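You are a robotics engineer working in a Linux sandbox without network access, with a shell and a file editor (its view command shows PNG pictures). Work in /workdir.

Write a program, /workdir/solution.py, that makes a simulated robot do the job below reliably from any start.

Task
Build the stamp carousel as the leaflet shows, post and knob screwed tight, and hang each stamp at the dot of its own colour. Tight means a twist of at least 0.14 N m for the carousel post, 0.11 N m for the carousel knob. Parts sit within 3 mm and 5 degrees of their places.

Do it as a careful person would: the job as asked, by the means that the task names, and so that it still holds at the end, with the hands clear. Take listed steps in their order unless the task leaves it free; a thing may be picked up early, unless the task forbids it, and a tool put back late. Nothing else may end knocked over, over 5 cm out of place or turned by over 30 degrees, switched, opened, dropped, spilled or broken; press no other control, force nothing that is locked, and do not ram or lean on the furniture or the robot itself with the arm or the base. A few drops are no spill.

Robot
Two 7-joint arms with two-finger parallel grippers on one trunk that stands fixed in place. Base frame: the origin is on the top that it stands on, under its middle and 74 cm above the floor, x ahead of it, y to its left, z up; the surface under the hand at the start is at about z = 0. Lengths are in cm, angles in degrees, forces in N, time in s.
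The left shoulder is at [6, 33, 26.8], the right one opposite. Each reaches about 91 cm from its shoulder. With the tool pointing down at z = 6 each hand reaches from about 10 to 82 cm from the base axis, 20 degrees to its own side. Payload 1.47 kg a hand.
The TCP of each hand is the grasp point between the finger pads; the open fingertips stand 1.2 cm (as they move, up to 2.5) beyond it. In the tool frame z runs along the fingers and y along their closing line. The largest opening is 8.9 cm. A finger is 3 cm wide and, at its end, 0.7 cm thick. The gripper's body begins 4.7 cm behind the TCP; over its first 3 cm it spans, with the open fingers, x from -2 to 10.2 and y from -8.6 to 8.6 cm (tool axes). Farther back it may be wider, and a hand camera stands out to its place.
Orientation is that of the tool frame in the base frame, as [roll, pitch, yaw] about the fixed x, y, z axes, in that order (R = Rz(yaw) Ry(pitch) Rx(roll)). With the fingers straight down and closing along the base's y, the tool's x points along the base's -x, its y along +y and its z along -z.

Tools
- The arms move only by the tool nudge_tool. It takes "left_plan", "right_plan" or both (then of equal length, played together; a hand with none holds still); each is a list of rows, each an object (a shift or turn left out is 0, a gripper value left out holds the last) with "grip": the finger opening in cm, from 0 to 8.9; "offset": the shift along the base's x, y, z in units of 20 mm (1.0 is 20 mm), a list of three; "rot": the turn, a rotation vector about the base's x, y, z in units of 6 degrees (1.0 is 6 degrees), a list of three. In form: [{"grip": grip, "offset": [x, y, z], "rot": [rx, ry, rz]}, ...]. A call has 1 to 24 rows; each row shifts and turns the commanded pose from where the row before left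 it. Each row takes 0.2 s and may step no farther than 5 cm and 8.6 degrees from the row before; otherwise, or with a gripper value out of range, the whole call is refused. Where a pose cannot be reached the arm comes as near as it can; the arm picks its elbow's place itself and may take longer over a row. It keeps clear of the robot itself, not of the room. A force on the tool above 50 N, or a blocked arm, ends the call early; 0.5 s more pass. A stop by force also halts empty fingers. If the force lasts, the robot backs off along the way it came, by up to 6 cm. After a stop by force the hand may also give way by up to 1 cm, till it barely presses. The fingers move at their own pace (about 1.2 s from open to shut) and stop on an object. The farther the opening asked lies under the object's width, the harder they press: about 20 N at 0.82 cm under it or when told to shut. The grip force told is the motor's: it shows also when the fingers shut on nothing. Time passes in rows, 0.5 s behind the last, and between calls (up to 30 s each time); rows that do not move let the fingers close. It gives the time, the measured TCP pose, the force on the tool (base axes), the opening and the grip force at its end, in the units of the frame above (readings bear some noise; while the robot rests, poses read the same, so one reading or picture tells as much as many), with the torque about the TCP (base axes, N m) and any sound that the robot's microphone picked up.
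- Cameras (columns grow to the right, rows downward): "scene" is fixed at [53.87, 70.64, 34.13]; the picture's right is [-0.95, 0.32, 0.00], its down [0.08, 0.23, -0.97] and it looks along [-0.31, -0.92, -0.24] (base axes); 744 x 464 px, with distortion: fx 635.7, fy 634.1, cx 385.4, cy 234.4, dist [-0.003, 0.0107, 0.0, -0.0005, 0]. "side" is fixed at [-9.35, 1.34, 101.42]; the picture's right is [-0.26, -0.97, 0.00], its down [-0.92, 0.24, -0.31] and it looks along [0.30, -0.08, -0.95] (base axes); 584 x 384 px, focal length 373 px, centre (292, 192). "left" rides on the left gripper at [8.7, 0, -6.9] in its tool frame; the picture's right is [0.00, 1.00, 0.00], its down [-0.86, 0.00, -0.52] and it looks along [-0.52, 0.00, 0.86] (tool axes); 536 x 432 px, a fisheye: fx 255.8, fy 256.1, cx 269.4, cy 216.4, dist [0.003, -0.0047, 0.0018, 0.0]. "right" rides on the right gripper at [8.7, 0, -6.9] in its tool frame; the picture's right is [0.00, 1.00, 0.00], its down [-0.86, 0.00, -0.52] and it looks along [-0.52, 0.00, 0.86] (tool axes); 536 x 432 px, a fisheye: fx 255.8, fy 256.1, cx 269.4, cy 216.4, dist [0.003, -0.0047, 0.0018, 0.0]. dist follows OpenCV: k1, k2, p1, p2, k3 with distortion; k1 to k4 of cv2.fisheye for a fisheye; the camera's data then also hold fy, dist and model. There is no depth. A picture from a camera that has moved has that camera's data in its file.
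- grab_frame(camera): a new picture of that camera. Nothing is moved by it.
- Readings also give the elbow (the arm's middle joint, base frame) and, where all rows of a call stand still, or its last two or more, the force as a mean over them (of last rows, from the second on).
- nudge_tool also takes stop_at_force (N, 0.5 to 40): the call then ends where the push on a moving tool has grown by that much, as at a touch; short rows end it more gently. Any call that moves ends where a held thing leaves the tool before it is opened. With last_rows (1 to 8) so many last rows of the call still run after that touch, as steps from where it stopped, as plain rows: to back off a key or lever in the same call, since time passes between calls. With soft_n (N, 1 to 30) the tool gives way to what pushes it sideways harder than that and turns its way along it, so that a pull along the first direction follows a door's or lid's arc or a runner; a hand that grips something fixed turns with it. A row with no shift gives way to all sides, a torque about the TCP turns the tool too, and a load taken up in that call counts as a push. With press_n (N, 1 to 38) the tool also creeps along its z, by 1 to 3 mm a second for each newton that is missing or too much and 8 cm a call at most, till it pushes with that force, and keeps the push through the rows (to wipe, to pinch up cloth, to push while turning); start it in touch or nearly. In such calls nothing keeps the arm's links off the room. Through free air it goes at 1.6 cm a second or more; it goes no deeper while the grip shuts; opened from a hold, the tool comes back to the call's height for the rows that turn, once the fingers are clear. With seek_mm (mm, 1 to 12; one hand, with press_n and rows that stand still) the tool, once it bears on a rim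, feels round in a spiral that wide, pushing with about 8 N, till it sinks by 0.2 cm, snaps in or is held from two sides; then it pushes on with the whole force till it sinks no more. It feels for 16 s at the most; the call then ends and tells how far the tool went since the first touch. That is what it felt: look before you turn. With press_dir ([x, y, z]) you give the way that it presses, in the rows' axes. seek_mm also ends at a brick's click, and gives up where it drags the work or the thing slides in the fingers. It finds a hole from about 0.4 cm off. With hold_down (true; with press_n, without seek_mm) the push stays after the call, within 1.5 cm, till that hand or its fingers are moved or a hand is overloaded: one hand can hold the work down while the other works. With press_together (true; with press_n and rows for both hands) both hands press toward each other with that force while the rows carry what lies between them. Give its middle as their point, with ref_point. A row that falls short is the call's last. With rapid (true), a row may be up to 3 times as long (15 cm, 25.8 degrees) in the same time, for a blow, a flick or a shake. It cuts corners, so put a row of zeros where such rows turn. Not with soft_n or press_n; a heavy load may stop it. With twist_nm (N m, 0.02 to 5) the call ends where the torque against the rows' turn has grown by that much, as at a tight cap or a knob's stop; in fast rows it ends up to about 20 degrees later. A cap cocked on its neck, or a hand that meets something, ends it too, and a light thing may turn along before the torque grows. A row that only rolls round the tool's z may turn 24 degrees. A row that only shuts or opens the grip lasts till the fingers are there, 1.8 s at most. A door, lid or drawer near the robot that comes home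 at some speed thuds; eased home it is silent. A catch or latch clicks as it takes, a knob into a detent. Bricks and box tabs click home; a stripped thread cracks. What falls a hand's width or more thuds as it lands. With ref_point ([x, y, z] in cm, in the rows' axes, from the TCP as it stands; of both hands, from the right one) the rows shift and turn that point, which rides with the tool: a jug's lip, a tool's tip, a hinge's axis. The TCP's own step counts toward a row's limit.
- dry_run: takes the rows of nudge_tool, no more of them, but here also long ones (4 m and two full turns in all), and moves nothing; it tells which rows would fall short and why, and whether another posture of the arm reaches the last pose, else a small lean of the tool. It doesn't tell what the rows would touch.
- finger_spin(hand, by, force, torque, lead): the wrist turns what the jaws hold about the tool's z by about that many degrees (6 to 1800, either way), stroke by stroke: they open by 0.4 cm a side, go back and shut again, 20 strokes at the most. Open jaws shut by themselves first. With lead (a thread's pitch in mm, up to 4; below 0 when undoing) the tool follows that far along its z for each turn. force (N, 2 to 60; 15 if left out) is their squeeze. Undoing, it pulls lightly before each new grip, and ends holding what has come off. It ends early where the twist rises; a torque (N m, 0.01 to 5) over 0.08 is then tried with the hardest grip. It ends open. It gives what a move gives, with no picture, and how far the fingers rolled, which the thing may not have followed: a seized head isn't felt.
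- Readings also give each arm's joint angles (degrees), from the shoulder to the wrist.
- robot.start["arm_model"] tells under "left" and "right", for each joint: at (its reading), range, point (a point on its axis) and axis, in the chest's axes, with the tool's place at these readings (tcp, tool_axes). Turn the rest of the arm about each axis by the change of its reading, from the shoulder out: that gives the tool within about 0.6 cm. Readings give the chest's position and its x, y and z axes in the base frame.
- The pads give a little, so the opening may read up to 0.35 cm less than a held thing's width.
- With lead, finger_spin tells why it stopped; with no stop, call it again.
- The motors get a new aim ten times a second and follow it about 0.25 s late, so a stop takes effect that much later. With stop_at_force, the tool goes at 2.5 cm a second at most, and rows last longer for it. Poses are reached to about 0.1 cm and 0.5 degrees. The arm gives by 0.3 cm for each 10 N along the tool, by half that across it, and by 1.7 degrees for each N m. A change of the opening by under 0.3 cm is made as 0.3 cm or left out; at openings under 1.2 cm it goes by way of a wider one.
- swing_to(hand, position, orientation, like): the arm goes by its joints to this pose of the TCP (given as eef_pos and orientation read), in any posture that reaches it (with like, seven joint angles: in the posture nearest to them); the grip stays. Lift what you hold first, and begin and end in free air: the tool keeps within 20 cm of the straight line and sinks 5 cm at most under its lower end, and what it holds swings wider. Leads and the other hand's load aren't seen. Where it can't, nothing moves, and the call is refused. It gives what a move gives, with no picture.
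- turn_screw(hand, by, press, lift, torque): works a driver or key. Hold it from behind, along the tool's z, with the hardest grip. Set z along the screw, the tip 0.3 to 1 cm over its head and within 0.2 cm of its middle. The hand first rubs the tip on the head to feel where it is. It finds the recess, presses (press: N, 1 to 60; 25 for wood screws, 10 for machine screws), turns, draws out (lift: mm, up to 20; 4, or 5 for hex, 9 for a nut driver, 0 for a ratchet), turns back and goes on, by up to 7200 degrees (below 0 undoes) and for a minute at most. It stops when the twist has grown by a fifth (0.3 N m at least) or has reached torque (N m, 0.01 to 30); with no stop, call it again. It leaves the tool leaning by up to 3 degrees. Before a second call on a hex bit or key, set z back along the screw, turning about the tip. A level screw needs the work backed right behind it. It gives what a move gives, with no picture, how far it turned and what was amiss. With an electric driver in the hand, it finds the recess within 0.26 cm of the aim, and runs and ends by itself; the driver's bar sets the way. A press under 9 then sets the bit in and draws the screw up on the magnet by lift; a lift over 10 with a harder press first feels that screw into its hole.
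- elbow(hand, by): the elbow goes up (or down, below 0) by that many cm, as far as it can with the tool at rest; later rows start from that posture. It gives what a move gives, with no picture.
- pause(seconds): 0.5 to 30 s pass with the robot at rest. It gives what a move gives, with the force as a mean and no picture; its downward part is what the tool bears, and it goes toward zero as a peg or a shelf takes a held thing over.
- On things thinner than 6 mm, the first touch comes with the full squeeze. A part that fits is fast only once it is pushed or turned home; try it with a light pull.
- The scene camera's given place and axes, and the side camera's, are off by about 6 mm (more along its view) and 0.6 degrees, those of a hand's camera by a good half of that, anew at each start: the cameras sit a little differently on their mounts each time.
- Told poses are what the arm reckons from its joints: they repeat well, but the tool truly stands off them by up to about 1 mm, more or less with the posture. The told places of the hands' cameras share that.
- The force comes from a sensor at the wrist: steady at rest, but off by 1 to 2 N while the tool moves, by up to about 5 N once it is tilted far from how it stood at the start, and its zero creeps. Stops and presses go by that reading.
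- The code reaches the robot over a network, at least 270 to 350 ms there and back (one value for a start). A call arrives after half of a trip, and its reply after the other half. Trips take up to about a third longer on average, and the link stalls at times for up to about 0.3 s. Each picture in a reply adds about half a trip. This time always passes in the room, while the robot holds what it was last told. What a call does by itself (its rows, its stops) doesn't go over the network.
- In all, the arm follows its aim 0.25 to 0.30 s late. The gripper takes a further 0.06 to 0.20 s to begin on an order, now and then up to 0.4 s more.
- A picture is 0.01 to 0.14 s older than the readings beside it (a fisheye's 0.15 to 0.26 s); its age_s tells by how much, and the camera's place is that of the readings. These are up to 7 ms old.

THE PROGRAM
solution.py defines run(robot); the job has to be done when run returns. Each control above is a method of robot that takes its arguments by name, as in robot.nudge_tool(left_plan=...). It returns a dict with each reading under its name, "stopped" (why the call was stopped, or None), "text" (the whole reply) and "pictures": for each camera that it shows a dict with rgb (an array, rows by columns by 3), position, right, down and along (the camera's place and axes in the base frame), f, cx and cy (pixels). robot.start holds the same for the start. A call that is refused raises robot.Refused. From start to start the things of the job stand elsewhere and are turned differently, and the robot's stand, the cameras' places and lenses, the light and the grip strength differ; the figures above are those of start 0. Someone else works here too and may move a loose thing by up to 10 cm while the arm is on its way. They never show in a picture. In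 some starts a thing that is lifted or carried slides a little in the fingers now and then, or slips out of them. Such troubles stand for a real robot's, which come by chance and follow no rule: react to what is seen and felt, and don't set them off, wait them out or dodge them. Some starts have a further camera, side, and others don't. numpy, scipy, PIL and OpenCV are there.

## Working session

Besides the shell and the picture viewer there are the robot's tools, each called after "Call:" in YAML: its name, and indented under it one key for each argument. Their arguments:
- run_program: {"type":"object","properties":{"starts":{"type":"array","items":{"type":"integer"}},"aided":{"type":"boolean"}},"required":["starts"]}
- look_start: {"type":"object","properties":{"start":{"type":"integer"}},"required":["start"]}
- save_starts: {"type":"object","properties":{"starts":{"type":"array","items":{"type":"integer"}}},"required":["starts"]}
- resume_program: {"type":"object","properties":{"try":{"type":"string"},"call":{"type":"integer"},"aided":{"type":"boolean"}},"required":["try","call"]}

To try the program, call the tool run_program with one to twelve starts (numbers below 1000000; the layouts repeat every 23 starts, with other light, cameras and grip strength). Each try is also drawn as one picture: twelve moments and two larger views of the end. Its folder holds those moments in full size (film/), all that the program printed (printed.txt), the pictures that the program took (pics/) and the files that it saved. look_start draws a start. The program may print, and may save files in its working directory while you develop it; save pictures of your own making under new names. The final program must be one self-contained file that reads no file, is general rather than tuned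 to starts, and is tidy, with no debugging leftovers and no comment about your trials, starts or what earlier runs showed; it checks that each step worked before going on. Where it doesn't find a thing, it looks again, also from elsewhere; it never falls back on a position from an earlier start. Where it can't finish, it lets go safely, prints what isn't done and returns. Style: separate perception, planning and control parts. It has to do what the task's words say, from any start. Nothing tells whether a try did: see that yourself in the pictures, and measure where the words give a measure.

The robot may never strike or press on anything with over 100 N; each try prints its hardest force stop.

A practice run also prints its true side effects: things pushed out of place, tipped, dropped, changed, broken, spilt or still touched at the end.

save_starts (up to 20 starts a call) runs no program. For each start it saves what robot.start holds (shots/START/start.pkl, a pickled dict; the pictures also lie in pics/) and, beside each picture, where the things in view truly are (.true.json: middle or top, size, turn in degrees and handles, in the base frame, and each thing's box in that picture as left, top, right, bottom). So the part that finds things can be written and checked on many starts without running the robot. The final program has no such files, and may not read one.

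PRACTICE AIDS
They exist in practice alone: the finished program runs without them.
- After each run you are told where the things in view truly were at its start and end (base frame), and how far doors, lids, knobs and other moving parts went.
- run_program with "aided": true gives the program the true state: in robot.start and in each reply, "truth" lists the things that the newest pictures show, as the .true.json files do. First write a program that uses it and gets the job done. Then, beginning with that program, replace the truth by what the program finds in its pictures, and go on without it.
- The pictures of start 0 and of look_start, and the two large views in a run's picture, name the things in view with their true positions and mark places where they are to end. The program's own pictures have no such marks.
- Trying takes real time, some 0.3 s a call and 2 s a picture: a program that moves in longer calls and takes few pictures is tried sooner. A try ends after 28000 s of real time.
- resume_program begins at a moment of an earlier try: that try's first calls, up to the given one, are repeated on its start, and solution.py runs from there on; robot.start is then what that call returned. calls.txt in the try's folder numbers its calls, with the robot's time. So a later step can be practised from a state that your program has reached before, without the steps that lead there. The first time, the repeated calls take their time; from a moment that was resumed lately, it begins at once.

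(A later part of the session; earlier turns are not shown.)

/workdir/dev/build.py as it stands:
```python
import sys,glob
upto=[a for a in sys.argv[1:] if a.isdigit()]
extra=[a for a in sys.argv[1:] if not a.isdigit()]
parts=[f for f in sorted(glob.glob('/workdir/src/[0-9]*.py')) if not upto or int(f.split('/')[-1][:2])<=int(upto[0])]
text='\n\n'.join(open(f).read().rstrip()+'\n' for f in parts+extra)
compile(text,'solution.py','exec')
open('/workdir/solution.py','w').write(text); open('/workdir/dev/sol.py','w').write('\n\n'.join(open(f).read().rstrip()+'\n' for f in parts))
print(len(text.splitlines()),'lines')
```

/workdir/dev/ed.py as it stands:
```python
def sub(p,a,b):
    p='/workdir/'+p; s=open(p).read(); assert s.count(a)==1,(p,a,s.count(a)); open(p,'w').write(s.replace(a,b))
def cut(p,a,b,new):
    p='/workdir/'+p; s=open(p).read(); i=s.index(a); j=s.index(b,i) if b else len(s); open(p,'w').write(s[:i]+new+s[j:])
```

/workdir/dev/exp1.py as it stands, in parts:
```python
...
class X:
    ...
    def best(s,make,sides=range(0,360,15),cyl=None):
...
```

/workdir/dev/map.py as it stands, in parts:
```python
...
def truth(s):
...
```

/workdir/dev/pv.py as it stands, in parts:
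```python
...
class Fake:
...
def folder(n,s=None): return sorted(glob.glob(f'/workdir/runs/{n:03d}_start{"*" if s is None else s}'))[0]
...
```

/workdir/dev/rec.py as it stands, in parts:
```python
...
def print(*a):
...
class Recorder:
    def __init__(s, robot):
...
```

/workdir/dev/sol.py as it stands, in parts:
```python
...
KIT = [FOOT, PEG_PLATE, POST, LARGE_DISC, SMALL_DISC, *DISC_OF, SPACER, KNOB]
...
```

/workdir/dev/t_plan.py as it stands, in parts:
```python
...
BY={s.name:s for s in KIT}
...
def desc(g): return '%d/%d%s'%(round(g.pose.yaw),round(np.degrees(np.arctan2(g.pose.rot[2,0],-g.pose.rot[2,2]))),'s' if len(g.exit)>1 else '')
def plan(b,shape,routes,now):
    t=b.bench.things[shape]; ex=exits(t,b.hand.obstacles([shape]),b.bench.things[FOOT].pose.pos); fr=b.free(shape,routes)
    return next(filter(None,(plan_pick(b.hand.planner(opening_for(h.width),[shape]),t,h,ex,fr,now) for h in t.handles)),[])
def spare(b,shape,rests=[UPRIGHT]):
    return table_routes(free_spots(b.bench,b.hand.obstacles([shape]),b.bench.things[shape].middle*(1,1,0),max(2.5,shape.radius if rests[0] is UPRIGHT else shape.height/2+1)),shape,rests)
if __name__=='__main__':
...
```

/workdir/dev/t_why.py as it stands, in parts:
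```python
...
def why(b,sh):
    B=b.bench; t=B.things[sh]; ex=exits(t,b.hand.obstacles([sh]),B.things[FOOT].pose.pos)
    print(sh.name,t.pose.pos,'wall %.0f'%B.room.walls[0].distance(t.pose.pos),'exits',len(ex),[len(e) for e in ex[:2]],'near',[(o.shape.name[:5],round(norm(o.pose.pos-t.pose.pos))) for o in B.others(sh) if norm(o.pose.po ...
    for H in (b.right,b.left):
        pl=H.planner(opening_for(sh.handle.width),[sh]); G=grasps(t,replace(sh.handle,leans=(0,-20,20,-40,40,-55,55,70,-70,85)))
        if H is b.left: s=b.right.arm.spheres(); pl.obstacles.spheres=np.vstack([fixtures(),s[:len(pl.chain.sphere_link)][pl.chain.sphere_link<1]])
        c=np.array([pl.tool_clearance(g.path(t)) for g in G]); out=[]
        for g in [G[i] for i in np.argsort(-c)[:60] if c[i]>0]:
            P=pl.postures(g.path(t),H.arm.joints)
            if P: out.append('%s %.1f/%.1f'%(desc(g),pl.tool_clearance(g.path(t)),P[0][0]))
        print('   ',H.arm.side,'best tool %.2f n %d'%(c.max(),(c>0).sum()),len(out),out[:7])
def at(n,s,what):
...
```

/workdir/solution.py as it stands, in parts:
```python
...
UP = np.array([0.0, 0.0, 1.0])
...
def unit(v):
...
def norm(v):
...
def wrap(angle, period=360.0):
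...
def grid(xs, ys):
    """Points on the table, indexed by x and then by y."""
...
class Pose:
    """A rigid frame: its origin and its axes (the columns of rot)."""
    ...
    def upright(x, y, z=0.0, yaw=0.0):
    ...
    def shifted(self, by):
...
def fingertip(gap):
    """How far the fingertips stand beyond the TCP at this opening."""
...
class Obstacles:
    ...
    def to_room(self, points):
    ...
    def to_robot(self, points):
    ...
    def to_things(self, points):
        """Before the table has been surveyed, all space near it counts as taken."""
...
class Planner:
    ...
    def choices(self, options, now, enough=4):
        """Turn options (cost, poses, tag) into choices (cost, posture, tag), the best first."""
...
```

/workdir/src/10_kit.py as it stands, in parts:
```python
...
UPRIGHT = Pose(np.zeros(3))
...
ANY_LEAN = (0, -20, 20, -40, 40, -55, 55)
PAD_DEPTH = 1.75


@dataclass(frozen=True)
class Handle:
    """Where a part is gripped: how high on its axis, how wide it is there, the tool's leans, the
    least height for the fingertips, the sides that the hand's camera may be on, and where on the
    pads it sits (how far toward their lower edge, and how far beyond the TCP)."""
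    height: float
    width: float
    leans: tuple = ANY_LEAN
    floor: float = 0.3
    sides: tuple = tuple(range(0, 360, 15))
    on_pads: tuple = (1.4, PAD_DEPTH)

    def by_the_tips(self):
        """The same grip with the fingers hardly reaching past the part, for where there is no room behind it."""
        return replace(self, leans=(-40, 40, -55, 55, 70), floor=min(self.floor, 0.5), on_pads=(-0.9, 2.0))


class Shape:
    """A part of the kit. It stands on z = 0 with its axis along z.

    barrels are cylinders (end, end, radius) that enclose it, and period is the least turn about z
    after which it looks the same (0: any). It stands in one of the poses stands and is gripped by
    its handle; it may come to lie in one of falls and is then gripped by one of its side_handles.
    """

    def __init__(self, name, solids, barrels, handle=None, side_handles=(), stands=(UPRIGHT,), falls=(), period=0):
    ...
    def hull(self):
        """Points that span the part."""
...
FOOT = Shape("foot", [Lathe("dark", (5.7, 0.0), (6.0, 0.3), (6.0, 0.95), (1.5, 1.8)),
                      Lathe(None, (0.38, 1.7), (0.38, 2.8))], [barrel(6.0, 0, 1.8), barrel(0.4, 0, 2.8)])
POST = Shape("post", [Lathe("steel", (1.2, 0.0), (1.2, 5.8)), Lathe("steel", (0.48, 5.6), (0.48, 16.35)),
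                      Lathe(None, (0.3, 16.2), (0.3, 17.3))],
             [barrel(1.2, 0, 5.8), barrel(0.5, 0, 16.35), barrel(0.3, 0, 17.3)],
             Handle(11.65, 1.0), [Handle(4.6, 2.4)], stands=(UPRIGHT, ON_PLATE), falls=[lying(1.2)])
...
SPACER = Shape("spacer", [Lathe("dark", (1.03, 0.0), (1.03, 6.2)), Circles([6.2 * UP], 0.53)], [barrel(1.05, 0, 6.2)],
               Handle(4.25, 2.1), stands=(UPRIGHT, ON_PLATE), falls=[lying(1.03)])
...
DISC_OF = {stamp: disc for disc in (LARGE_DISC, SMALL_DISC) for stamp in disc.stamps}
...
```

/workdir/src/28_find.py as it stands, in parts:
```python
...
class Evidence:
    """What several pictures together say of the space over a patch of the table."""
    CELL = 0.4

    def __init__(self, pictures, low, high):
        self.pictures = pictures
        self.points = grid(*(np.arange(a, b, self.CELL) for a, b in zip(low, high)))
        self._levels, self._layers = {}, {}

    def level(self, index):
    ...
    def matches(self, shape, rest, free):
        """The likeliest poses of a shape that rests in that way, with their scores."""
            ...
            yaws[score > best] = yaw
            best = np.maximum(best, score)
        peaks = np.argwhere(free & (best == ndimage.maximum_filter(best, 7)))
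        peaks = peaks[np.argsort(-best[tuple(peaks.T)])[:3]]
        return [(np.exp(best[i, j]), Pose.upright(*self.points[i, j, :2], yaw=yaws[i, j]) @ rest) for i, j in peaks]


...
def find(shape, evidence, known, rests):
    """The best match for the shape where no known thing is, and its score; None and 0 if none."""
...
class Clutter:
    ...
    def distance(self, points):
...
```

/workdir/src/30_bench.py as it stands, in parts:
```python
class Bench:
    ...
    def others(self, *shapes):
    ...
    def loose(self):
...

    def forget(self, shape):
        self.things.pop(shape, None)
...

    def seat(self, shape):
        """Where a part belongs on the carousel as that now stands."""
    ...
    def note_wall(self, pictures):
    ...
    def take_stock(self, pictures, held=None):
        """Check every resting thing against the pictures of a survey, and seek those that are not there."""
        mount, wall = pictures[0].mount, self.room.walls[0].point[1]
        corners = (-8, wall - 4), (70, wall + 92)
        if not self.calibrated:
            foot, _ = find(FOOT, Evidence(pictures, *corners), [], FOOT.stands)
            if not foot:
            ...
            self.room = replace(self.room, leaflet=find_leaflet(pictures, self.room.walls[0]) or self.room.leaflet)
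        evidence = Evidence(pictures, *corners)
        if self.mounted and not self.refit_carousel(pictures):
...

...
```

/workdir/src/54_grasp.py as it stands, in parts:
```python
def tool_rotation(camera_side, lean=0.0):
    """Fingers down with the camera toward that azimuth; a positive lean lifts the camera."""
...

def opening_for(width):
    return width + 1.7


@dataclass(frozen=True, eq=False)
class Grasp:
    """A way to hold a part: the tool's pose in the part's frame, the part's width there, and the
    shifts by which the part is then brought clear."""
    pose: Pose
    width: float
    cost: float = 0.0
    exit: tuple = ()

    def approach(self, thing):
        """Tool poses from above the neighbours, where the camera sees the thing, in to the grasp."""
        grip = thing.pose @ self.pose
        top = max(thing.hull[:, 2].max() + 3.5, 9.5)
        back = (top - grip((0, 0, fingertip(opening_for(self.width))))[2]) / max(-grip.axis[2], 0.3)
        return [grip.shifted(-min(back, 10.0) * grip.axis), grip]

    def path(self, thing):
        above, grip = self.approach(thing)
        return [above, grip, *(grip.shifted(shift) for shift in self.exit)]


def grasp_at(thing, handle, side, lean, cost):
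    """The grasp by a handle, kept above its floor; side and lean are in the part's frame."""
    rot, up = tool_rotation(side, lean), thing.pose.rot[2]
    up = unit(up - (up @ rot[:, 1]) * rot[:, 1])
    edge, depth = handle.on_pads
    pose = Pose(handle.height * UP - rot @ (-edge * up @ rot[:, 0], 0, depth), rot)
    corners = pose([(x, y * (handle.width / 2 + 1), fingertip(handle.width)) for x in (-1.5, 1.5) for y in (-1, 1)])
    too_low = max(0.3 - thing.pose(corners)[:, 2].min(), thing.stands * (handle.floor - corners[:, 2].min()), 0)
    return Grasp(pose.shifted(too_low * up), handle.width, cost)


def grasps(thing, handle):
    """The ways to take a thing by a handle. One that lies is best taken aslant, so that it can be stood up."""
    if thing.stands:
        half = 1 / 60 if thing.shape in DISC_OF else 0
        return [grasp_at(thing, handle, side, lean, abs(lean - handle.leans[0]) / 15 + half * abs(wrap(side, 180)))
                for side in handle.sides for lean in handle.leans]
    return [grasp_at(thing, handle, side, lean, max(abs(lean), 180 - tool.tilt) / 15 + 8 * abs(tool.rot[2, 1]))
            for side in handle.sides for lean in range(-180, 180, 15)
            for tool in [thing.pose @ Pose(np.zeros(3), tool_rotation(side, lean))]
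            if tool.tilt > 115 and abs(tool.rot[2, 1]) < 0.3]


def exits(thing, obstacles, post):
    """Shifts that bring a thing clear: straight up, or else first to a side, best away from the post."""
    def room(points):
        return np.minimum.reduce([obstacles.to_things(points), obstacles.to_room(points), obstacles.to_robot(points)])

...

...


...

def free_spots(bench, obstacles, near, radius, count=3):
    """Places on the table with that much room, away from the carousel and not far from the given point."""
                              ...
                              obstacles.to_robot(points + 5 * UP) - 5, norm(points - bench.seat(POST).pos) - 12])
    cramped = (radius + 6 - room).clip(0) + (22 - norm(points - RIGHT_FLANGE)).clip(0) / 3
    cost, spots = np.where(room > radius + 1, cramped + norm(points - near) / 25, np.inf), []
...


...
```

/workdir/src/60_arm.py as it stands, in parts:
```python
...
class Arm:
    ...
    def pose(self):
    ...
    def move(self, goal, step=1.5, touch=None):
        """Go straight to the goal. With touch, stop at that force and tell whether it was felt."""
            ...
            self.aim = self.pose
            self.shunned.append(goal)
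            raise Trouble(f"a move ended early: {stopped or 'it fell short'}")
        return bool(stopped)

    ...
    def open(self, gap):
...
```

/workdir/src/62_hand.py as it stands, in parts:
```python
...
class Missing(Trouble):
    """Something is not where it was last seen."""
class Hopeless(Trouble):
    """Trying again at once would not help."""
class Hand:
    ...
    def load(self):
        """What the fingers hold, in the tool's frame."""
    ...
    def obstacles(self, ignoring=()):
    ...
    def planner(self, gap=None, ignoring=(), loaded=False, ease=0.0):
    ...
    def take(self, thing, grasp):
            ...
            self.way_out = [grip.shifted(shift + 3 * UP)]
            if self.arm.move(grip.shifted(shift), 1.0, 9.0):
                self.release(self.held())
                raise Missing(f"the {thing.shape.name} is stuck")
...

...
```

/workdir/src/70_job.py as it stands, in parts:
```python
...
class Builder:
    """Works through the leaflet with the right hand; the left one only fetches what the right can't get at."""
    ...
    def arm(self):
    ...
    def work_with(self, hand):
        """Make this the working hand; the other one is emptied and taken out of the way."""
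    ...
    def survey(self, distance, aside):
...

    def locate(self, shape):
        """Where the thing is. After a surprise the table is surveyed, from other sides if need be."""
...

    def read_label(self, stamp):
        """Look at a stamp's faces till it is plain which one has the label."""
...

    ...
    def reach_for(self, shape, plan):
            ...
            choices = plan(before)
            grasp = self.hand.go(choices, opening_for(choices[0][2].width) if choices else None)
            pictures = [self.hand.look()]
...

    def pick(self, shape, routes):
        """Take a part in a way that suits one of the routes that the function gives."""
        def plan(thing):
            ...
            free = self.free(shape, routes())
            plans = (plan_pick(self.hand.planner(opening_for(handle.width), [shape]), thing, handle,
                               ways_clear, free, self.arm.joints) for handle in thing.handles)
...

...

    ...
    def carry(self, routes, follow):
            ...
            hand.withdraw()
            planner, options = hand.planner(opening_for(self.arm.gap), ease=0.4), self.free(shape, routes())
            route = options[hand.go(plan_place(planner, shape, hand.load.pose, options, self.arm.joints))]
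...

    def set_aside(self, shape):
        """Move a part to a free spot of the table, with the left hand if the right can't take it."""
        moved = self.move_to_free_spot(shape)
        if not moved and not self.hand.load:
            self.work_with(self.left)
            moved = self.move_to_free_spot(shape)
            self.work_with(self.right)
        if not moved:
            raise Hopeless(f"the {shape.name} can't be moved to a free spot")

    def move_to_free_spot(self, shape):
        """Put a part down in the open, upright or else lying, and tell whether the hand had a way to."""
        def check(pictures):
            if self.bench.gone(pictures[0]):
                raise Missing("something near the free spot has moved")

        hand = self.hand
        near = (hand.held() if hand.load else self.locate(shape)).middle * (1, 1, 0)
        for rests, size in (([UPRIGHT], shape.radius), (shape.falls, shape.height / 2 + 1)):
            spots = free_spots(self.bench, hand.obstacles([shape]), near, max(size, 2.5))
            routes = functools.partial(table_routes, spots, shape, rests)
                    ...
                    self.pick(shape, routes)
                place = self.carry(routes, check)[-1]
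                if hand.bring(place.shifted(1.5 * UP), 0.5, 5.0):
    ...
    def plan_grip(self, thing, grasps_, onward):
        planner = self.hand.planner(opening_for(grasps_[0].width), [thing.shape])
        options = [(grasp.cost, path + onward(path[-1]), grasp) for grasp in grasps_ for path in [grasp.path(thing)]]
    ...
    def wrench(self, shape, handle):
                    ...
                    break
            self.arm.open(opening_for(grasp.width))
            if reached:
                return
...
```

```bash
cd /workdir && cat > dev/e.py <<'E'
from ed import *
sub('src/10_kit.py','''PAD_DEPTH = 1.75
''','''PAD_DEPTH = 1.75
SPARE = 1.7
''')
cut('src/10_kit.py','@dataclass(frozen=True)\nclass Handle','class Shape:','''@dataclass(frozen=True)
class Handle:
    """Where and how a part is gripped."""
    height: float                               # on the part's axis
    width: float
    leans: tuple = ANY_LEAN                     # of the tool, the best first
    floor: float = 0.3                          # the least height for the fingertips
    sides: tuple = tuple(range(0, 360, 15))     # that the hand's camera may be on
    on_pads: tuple = (1.4, PAD_DEPTH)           # how far toward the pads' lower edge, and beyond the TCP
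    spare: float = SPARE                        # by how much the open fingers exceed the width
    slants: tuple = (1.0,)                      # of the way in: 1 is along the fingers, 0 straight down

    def by_the_tips(self):
        """The same grip with the fingers hardly reaching past the part, for where there is little room."""
        return replace(self, leans=(-35, 35, -25, 25, -45, 45, -55, 55, 70), floor=min(self.floor, 0.5),
                       sides=tuple(np.arange(0, 360, 7.5)), on_pads=(-0.9, 2.0), spare=0.9, slants=(1.0, 0.0))


''')
cut('src/54_grasp.py','def opening_for','def grasp_at','''@dataclass(frozen=True, eq=False)
class Grasp:
    """A way to hold a part: the tool's pose in the part's frame, and the shifts that then bring the part clear."""
    pose: Pose
    width: float
    spare: float = SPARE
    slant: float = 1.0
    cost: float = 0.0
    exit: tuple = ()

    @property
    def opening(self):
        return self.width + self.spare

    def approach(self, thing):
        """Tool poses from above the neighbours, where the camera sees the thing, in to the grasp."""
        grip = thing.pose @ self.pose
        way_in, top = unit(grip.axis * (self.slant, self.slant, 1)), max(thing.hull[:, 2].max() + 3.5, 9.5)
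        back = (top - grip((0, 0, fingertip(self.opening)))[2]) / max(-way_in[2], 0.3)
        return [grip.shifted(-min(back, 10.0) * way_in), grip]

    def path(self, thing):
        above, grip = self.approach(thing)
        return [above, grip, *(grip.shifted(shift) for shift in self.exit)]


''')
sub('src/54_grasp.py','def grasp_at(thing, handle, side, lean, cost):','def grasp_at(thing, handle, side, lean, slant, cost):')
sub('src/54_grasp.py','return Grasp(pose.shifted(too_low * up), handle.width, cost)','return Grasp(pose.shifted(too_low * up), handle.width, handle.spare, slant, cost)')
cut('src/54_grasp.py','    if thing.stands:\n        half','def exits','''    if thing.stands:
        half = 1 / 60 if thing.shape in DISC_OF else 0
        return [grasp_at(thing, handle, side, lean, slant,
                         abs(lean - handle.leans[0]) / 15 + half * abs(wrap(side, 180)))
                for side, lean, slant in itertools.product(handle.sides, handle.leans, handle.slants)]
    return [grasp_at(thing, handle, side, lean, slant,
                     max(abs(lean), 180 - tool.tilt) / 15 + 8 * abs(tool.rot[2, 1]) + 1 - slant)
            for side, lean, slant in itertools.product(handle.sides, range(-180, 180, 15), (1.0, 0.0))
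            for tool in [thing.pose @ Pose(np.zeros(3), tool_rotation(side, lean))]
            if tool.tilt > 115 and abs(tool.rot[2, 1]) < 0.3]


''')
sub('src/62_hand.py','''            self.arm.open(opening_for(grasp.width))
            raise Missing(f"the fingers did not''','''            self.arm.open(grasp.opening)
            raise Missing(f"the fingers did not''')
sub('src/62_hand.py','''            if self.arm.move(grip.shifted(shift), 1.0, 9.0):
''','''            if self.arm.move(grip.shifted(shift), 1.0, 9.0) and self.arm.move(grip.shifted(shift), 0.3, 9.0):
                self.arm.move(grip, 0.3, 6.0)
''')
sub('src/62_hand.py','''        self.arm.open(opening_for(grasp.width))''','''        self.arm.open(grasp.opening)''')
sub('src/60_arm.py','''            self.shunned.append(goal)
''','''            self.shunned += [] if "passed its limit" in stopped else [goal]
''')
sub('src/70_job.py','opening_for(choices[0][2].width) if','choices[0][2].opening if')
sub('src/70_job.py','def pick(self, shape, routes):','def pick(self, shape, routes, ease=0.0):')
sub('src/70_job.py','self.hand.planner(opening_for(handle.width), [shape]), thing','self.hand.planner(handle.width + handle.spare, [shape], ease=ease), thing')
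sub('src/70_job.py','hand.planner(opening_for(self.arm.gap), ease=0.4)','hand.planner(self.arm.gap + SPARE, ease=0.4)')
sub('src/70_job.py','self.hand.planner(opening_for(grasps_[0].width), [thing.shape])','self.hand.planner(grasps_[0].opening, [thing.shape])')
sub('src/70_job.py','self.arm.open(opening_for(grasp.width))','self.arm.open(grasp.opening)')
cut('src/70_job.py','    def set_aside','        def check(pictures)','''    def set_aside(self, shape):
        """Move a part to a free spot of the table.

        If the hand has no way to it, its neighbours are moved first, and at last the left hand tries.
        """
        moved = self.move_to_free_spot(shape)
        if not moved and not self.hand.load:
            place = self.locate(shape).middle
            for neighbour in self.bench.neighbours(shape):
                moved = moved or self.move_to_free_spot(neighbour, [place]) and self.move_to_free_spot(shape)
        if not moved and not self.hand.load:
            self.work_with(self.left)
            moved = self.move_to_free_spot(shape)
            self.work_with(self.right)
        if not moved:
            raise Hopeless(f"the {shape.name} can't be moved to a free spot")

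    def move_to_free_spot(self, shape, away_from=()):
        """Put a part down in the open, upright or else lying, and tell whether the hand had a way to."""
''')
cut('src/70_job.py','        for rests, size in (([UPRIGHT]','                place = self.carry','''        ways = [([UPRIGHT], shape.radius), (shape.falls, shape.height / 2 + 1)]
        for ease, (rests, size) in itertools.product((0.0, 0.7), ways):
            spots = free_spots(self.bench, hand.obstacles([shape]), near, max(size, 2.5), away_from)
            routes = functools.partial(table_routes, spots, shape, rests)
            with contextlib.suppress(NoWay):
                if not hand.load:
                    self.pick(shape, routes, ease)
''')
cut('src/54_grasp.py','def free_spots','    cramped =','''def free_spots(bench, obstacles, near, radius, away_from, count=3):
    """Places on the table with that much room, away from the carousel and some other points, and near one."""
    points = grid(np.arange(14, 47, 2.0), bench.room.walls[0].point[1] + np.arange(10, 72, 2.0)).reshape(-1, 3)
    room = np.minimum.reduce([obstacles.to_things(points + 1.5 * UP), obstacles.to_room(points) - 3,
                              obstacles.to_robot(points + 5 * UP) - 5,
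                              *(norm(points - point) - 12 for point in (bench.seat(POST).pos, *away_from))])
''')
sub('src/30_bench.py','''    def forget(self''','''    def neighbours(self, shape, reach=16.0):
        """The loose parts near a part, the nearest first."""
        apart = {other: norm(self.things[other].middle - self.things[shape].middle) - other.radius
                 for other in self.loose() if other is not shape}
        return sorted((other for other in apart if apart[other] < reach), key=apart.get)

    def forget(self''')
# the finder keeps to the table
sub('src/28_find.py','''    def __init__(self, pictures, low, high):
        self.pictures = pictures
        self.points = grid(*(np.arange(a, b, self.CELL) for a, b in zip(low, high)))
''','''    def __init__(self, pictures, room):
        self.pictures, wall = pictures, room.walls[0]
        self.points = grid(np.arange(-8, 68, self.CELL), wall.point[1] + np.arange(-6, 92, self.CELL))
        ahead = room.leaflet.distance(self.points)
        self.odds = (wall.distance(self.points) > 0.3) * (ahead > -9) * np.where(ahead > -1, 1.0, 0.7)
''')
sub('src/28_find.py','''    """What several pictures together say of the space over a patch of the table."""''','''    """What several pictures together say of the space over the table.

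    odds tell how likely a thing is at each place: it is seldom beside the leaflet and never in a wall.
    """''')
sub('src/28_find.py','''        peaks = np.argwhere(free & (best == ndimage.maximum_filter(best, 7)))
        peaks = peaks[np.argsort(-best[tuple(peaks.T)])[:3]]
        return [(np.exp(best[i, j]), Pose.upright(*self.points[i, j, :2], yaw=yaws[i, j]) @ rest) for i, j in peaks]
''','''        best = np.exp(best) * self.odds
        peaks = np.argwhere(free & (best == ndimage.maximum_filter(best, 7)))
        peaks = peaks[np.argsort(-best[tuple(peaks.T)])[:3]]
        return [(best[i, j], Pose.upright(*self.points[i, j, :2], yaw=yaws[i, j]) @ rest) for i, j in peaks]
''')
sub('src/30_bench.py','''        mount, wall = pictures[0].mount, self.room.walls[0].point[1]
        corners = (-8, wall - 4), (70, wall + 92)
''','''        mount = pictures[0].mount
''')
sub('src/30_bench.py','find(FOOT, Evidence(pictures, *corners)','find(FOOT, Evidence(pictures, self.room)')
sub('src/30_bench.py','evidence = Evidence(pictures, *corners)','evidence = Evidence(pictures, self.room)')
sub('dev/t_plan.py','def plan(b,shape,routes,now):','def plan(b,shape,routes,now,ease=0):')
sub('dev/t_plan.py','b.hand.planner(opening_for(h.width),[shape])','b.hand.planner(h.width+h.spare,[shape],ease=ease)')
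sub('dev/t_plan.py','else shape.height/2+1)),shape,rests)','else shape.height/2+1),()),shape,rests)')
sub('dev/t_why.py','opening_for(sh.handle.width)','sh.handle.width+1.7')
E
python3 dev/e.py && python3 dev/build.py dev/rec.py && grep -n opening_for solution.py; cat > dev/t1.py <<'E'
from t_why import *
P,L=load(folder(29,16),None,True,lambda i:i<=31)
b=Builder(Fake(L['start'])); b.bench.note_wall(P[:1]); b.bench.note_wall(P[1:]); b.bench.take_stock(P[1:])
t=b.bench.things.get(SPACER); print(t and (t.pose.pos,t.pose.tilt,t.support), truth(16)['spacer tube'] if 'spacer tube' in truth(16) else [v for k,v in truth(16).items() if 'spacer' in k])
ev=Evidence(P[1:],b.bench.room)
for r in (SPACER.stands,SPACER.falls):
    t,s=find(SPACER,ev,b.bench.others(SPACER),r); print(t and t.pose.pos,s)
for n,s,what,name in ((29,12,'white','white'),(29,16,'spacer','brown'),(29,8,'white','white'),(29,6,'brown','brown'),(29,10,'white','white')):
    b=at(n,s,what); sh=BY[name+' stamp']
    for e in (0,0.7):
        t0=time.time(); ch=plan(b,sh,spare(b,sh),b.arm.joints,e); print(s,e,[(desc(c[2]),c[2].slant,round(c[0],1)) for c in ch[:4]],'%.0fs'%(time.time()-t0))
E
cd dev && python3 t1.py
```

```text
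2412 lines
(array([ 41.18, -50.46,  -0.  ]), 0.0, 0.893983444074856) {'name': 'spacer tube', 'centre': [41.3, -50.4, 3.1], 'size': [2.1, 2.1, 6.2], 'yaw': -90.0, 'tilt': 0, 'foot_top_z': [0.0, 6.2], 'box': [7, 127, 36, 150]}
[ 41.19 -50.46  -0.  ] 0.9359122778811383
[ 1.99 -4.17  1.03] 0.25346705261614727Traceback (most recent call last):
  File "/workdir/dev/t1.py", line 11, in <module>
    t0=time.time(); ch=plan(b,sh,spare(b,sh),b.arm.joints,e); print(s,e,[(desc(c[2]),c[2].slant,round(c[0],1)) for c in ch[:4]],'%.0fs'%(time.time()-t0))
                                 ~~~~~^^^^^^
  File "/workdir/dev/t_plan.py", line 13, in spare
    return table_routes(free_spots(b.bench,b.hand.obstacles([shape]),b.bench.things[shape].middle*(1,1,0),max(2.5,shape.radius if rests[0] is UPRIGHT else shape.height/2+1),()),shape,rests)
                                                                     ~~~~~~~~~~~~~~^^^^^^^
KeyError: <sol.Stamp object at 0x7fb50dd96990>
```

```bash
cd /workdir && grep -n "stock\|=====\|PRINT" runs/029_start12/trace.txt | cut -c1-250 | head -24
```

```text
1:[2] ===== make room round the foot cpu 0 clock 0.0
3:[31] stock: missing ['white stamp'] lying [] changed [] leaflet 50.8
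14:[60] ===== put the post on cpu 36 clock 147.6
23:[89] ===== screw the post tight cpu 38 clock 200.8
38:[120] ===== put the large disc on cpu 39 clock 403.7
53:[146] ===== hang the blue stamp cpu 41 clock 486.0
61:[165] ===== hang the purple stamp cpu 44 clock 523.4
67:[180] PRINT Trying to hang the purple stamp: the arm has no free way there.
71:[189] PRINT Trying to hang the purple stamp: the part slipped out of the fingers.
72:[217] stock: missing ['white stamp'] lying ['purple stamp'] changed [('pink stamp', '[ 19.24 -32.31   0.  ] y147.3 t0.0'), ('purple stamp', '[36.32  8.69  0.95] y-69.9 t88.0')] leaflet 50.8
78:[232] PRINT Trying to hang the purple stamp: the arm has no free way there.
86:[252] ===== hang the white stamp cpu 272 clock 750.1
87:[281] stock: missing ['white stamp'] lying [] changed [] leaflet 50.8
88:[310] stock: missing [] lying [] changed [('white stamp', '[  7.6  -42.46   0.  ] y52.9 t0.0')] leaflet 50.8
91:[312] PRINT Trying to hang the white stamp: the white stamp can't be moved to a free spot.
92:[312] ===== hang the black stamp cpu 311 clock 881.7
100:[330] ===== hang the orange stamp cpu 313 clock 920.0
108:[348] ===== hang the red stamp cpu 316 clock 956.7
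116:[366] ===== hang the green stamp cpu 318 clock 993.1
122:[380] PRINT Trying to hang the green stamp: the arm has no free way there.
130:[402] ===== hang the yellow stamp cpu 325 clock 1074.5
138:[421] ===== inspect the stamps cpu 327 clock 1113.6
146:[441] ===== hang the white stamp cpu 330 clock 1146.4
149:[443] PRINT Trying to hang the white stamp: the white stamp can't be moved to a free spot.
```

```bash
cd /workdir && cat > dev/e.py <<'E'
from ed import *
cut('src/70_job.py','    def locate(self','    def read_label','''    def take_stock(self):
        """Survey the table, and do it again from other sides while a part of the kit is not found."""
        pictures, held = [], self.hand.load and self.hand.load.shape
        for distance, aside in ((38, 0), (32, 90), (30, -90)):
            pictures += self.survey(distance, aside)
            self.bench.take_stock(pictures, held)
            if all(shape in self.bench.things or shape is held for shape in KIT):
                break
        self.stale = False

    def locate(self, shape):
        """Where the thing is. After a surprise the table is surveyed first."""
        if self.stale or not {shape, FOOT} <= set(self.bench.things):
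            self.take_stock()
        for needed in (FOOT, shape):
            if needed not in self.bench.things:
                raise Hopeless(f"the {needed.name} is nowhere to be seen")
        return self.bench.things[shape]

''')
E
python3 dev/e.py && python3 dev/build.py dev/rec.py; cat > dev/t1.py <<'E'
from t_why import *
for n,s,what,name in ((29,12,'black','white'),(29,16,'spacer','brown'),(29,8,'white','white'),(29,6,'brown','brown')):
    b=at(n,s,what); sh=BY[name+' stamp']
    if sh not in b.bench.things: continue
    for e in (0,0.7):
        t0=time.time(); ch=plan(b,sh,spare(b,sh),b.arm.joints,e); print(s,e,[(desc(c[2]),c[2].slant,round(c[0],1)) for c in ch[:4]],'%.0fs'%(time.time()-t0))
E
cd dev && python3 t1.py
```

```text
2419 lines
12 0 [('-75/-45', 0.0, np.float64(6.6)), ('-75/-45', 0.0, np.float64(6.6)), ('-68/-55', 1.0, np.float64(6.9)), ('-68/-55', 1.0, np.float64(6.9))] 2s
12 0.7 [('-82/-35', 0.0, np.float64(7.0)), ('-82/-35', 0.0, np.float64(7.0)), ('-82/-35', 1.0, np.float64(7.6)), ('-82/-35', 1.0, np.float64(7.6))] 2s
16 0 [('-23/-35', 1.0, np.float64(3.8)), ('-23/-35', 1.0, np.float64(3.8)), ('-23/-35', 0.0, np.float64(3.9)), ('-23/-35', 0.0, np.float64(3.9))] 2s
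16 0.7 [('-30/-35', 1.0, np.float64(4.1)), ('-30/-35', 1.0, np.float64(4.1)), ('-30/-35', 0.0, np.float64(4.1)), ('-30/-35', 0.0, np.float64(4.1))] 2s
8 0 [('23/-35', 0.0, np.float64(6.2)), ('23/-35', 0.0, np.float64(6.2)), ('30/-35', 0.0, np.float64(7.1)), ('30/-35', 0.0, np.float64(7.1))] 2s
8 0.7 [('30/-35', 1.0, np.float64(7.5)), ('30/-35', 1.0, np.float64(7.5)), ('7/-25', 0.0, np.float64(9.0)), ('7/-25', 0.0, np.float64(9.0))] 2s
6 0 [('-150/-35', 1.0, np.float64(3.5)), ('-150/-35', 1.0, np.float64(3.5)), ('-150/-35', 0.0, np.float64(3.5)), ('-150/-35', 0.0, np.float64(3.5))] 2s
6 0.7 [('-150/-35', 1.0, np.float64(3.5)), ('-150/-35', 1.0, np.float64(3.5)), ('-150/-35', 0.0, np.float64(3.5)), ('-150/-35', 0.0, np.float64(3.5))] 2s
```

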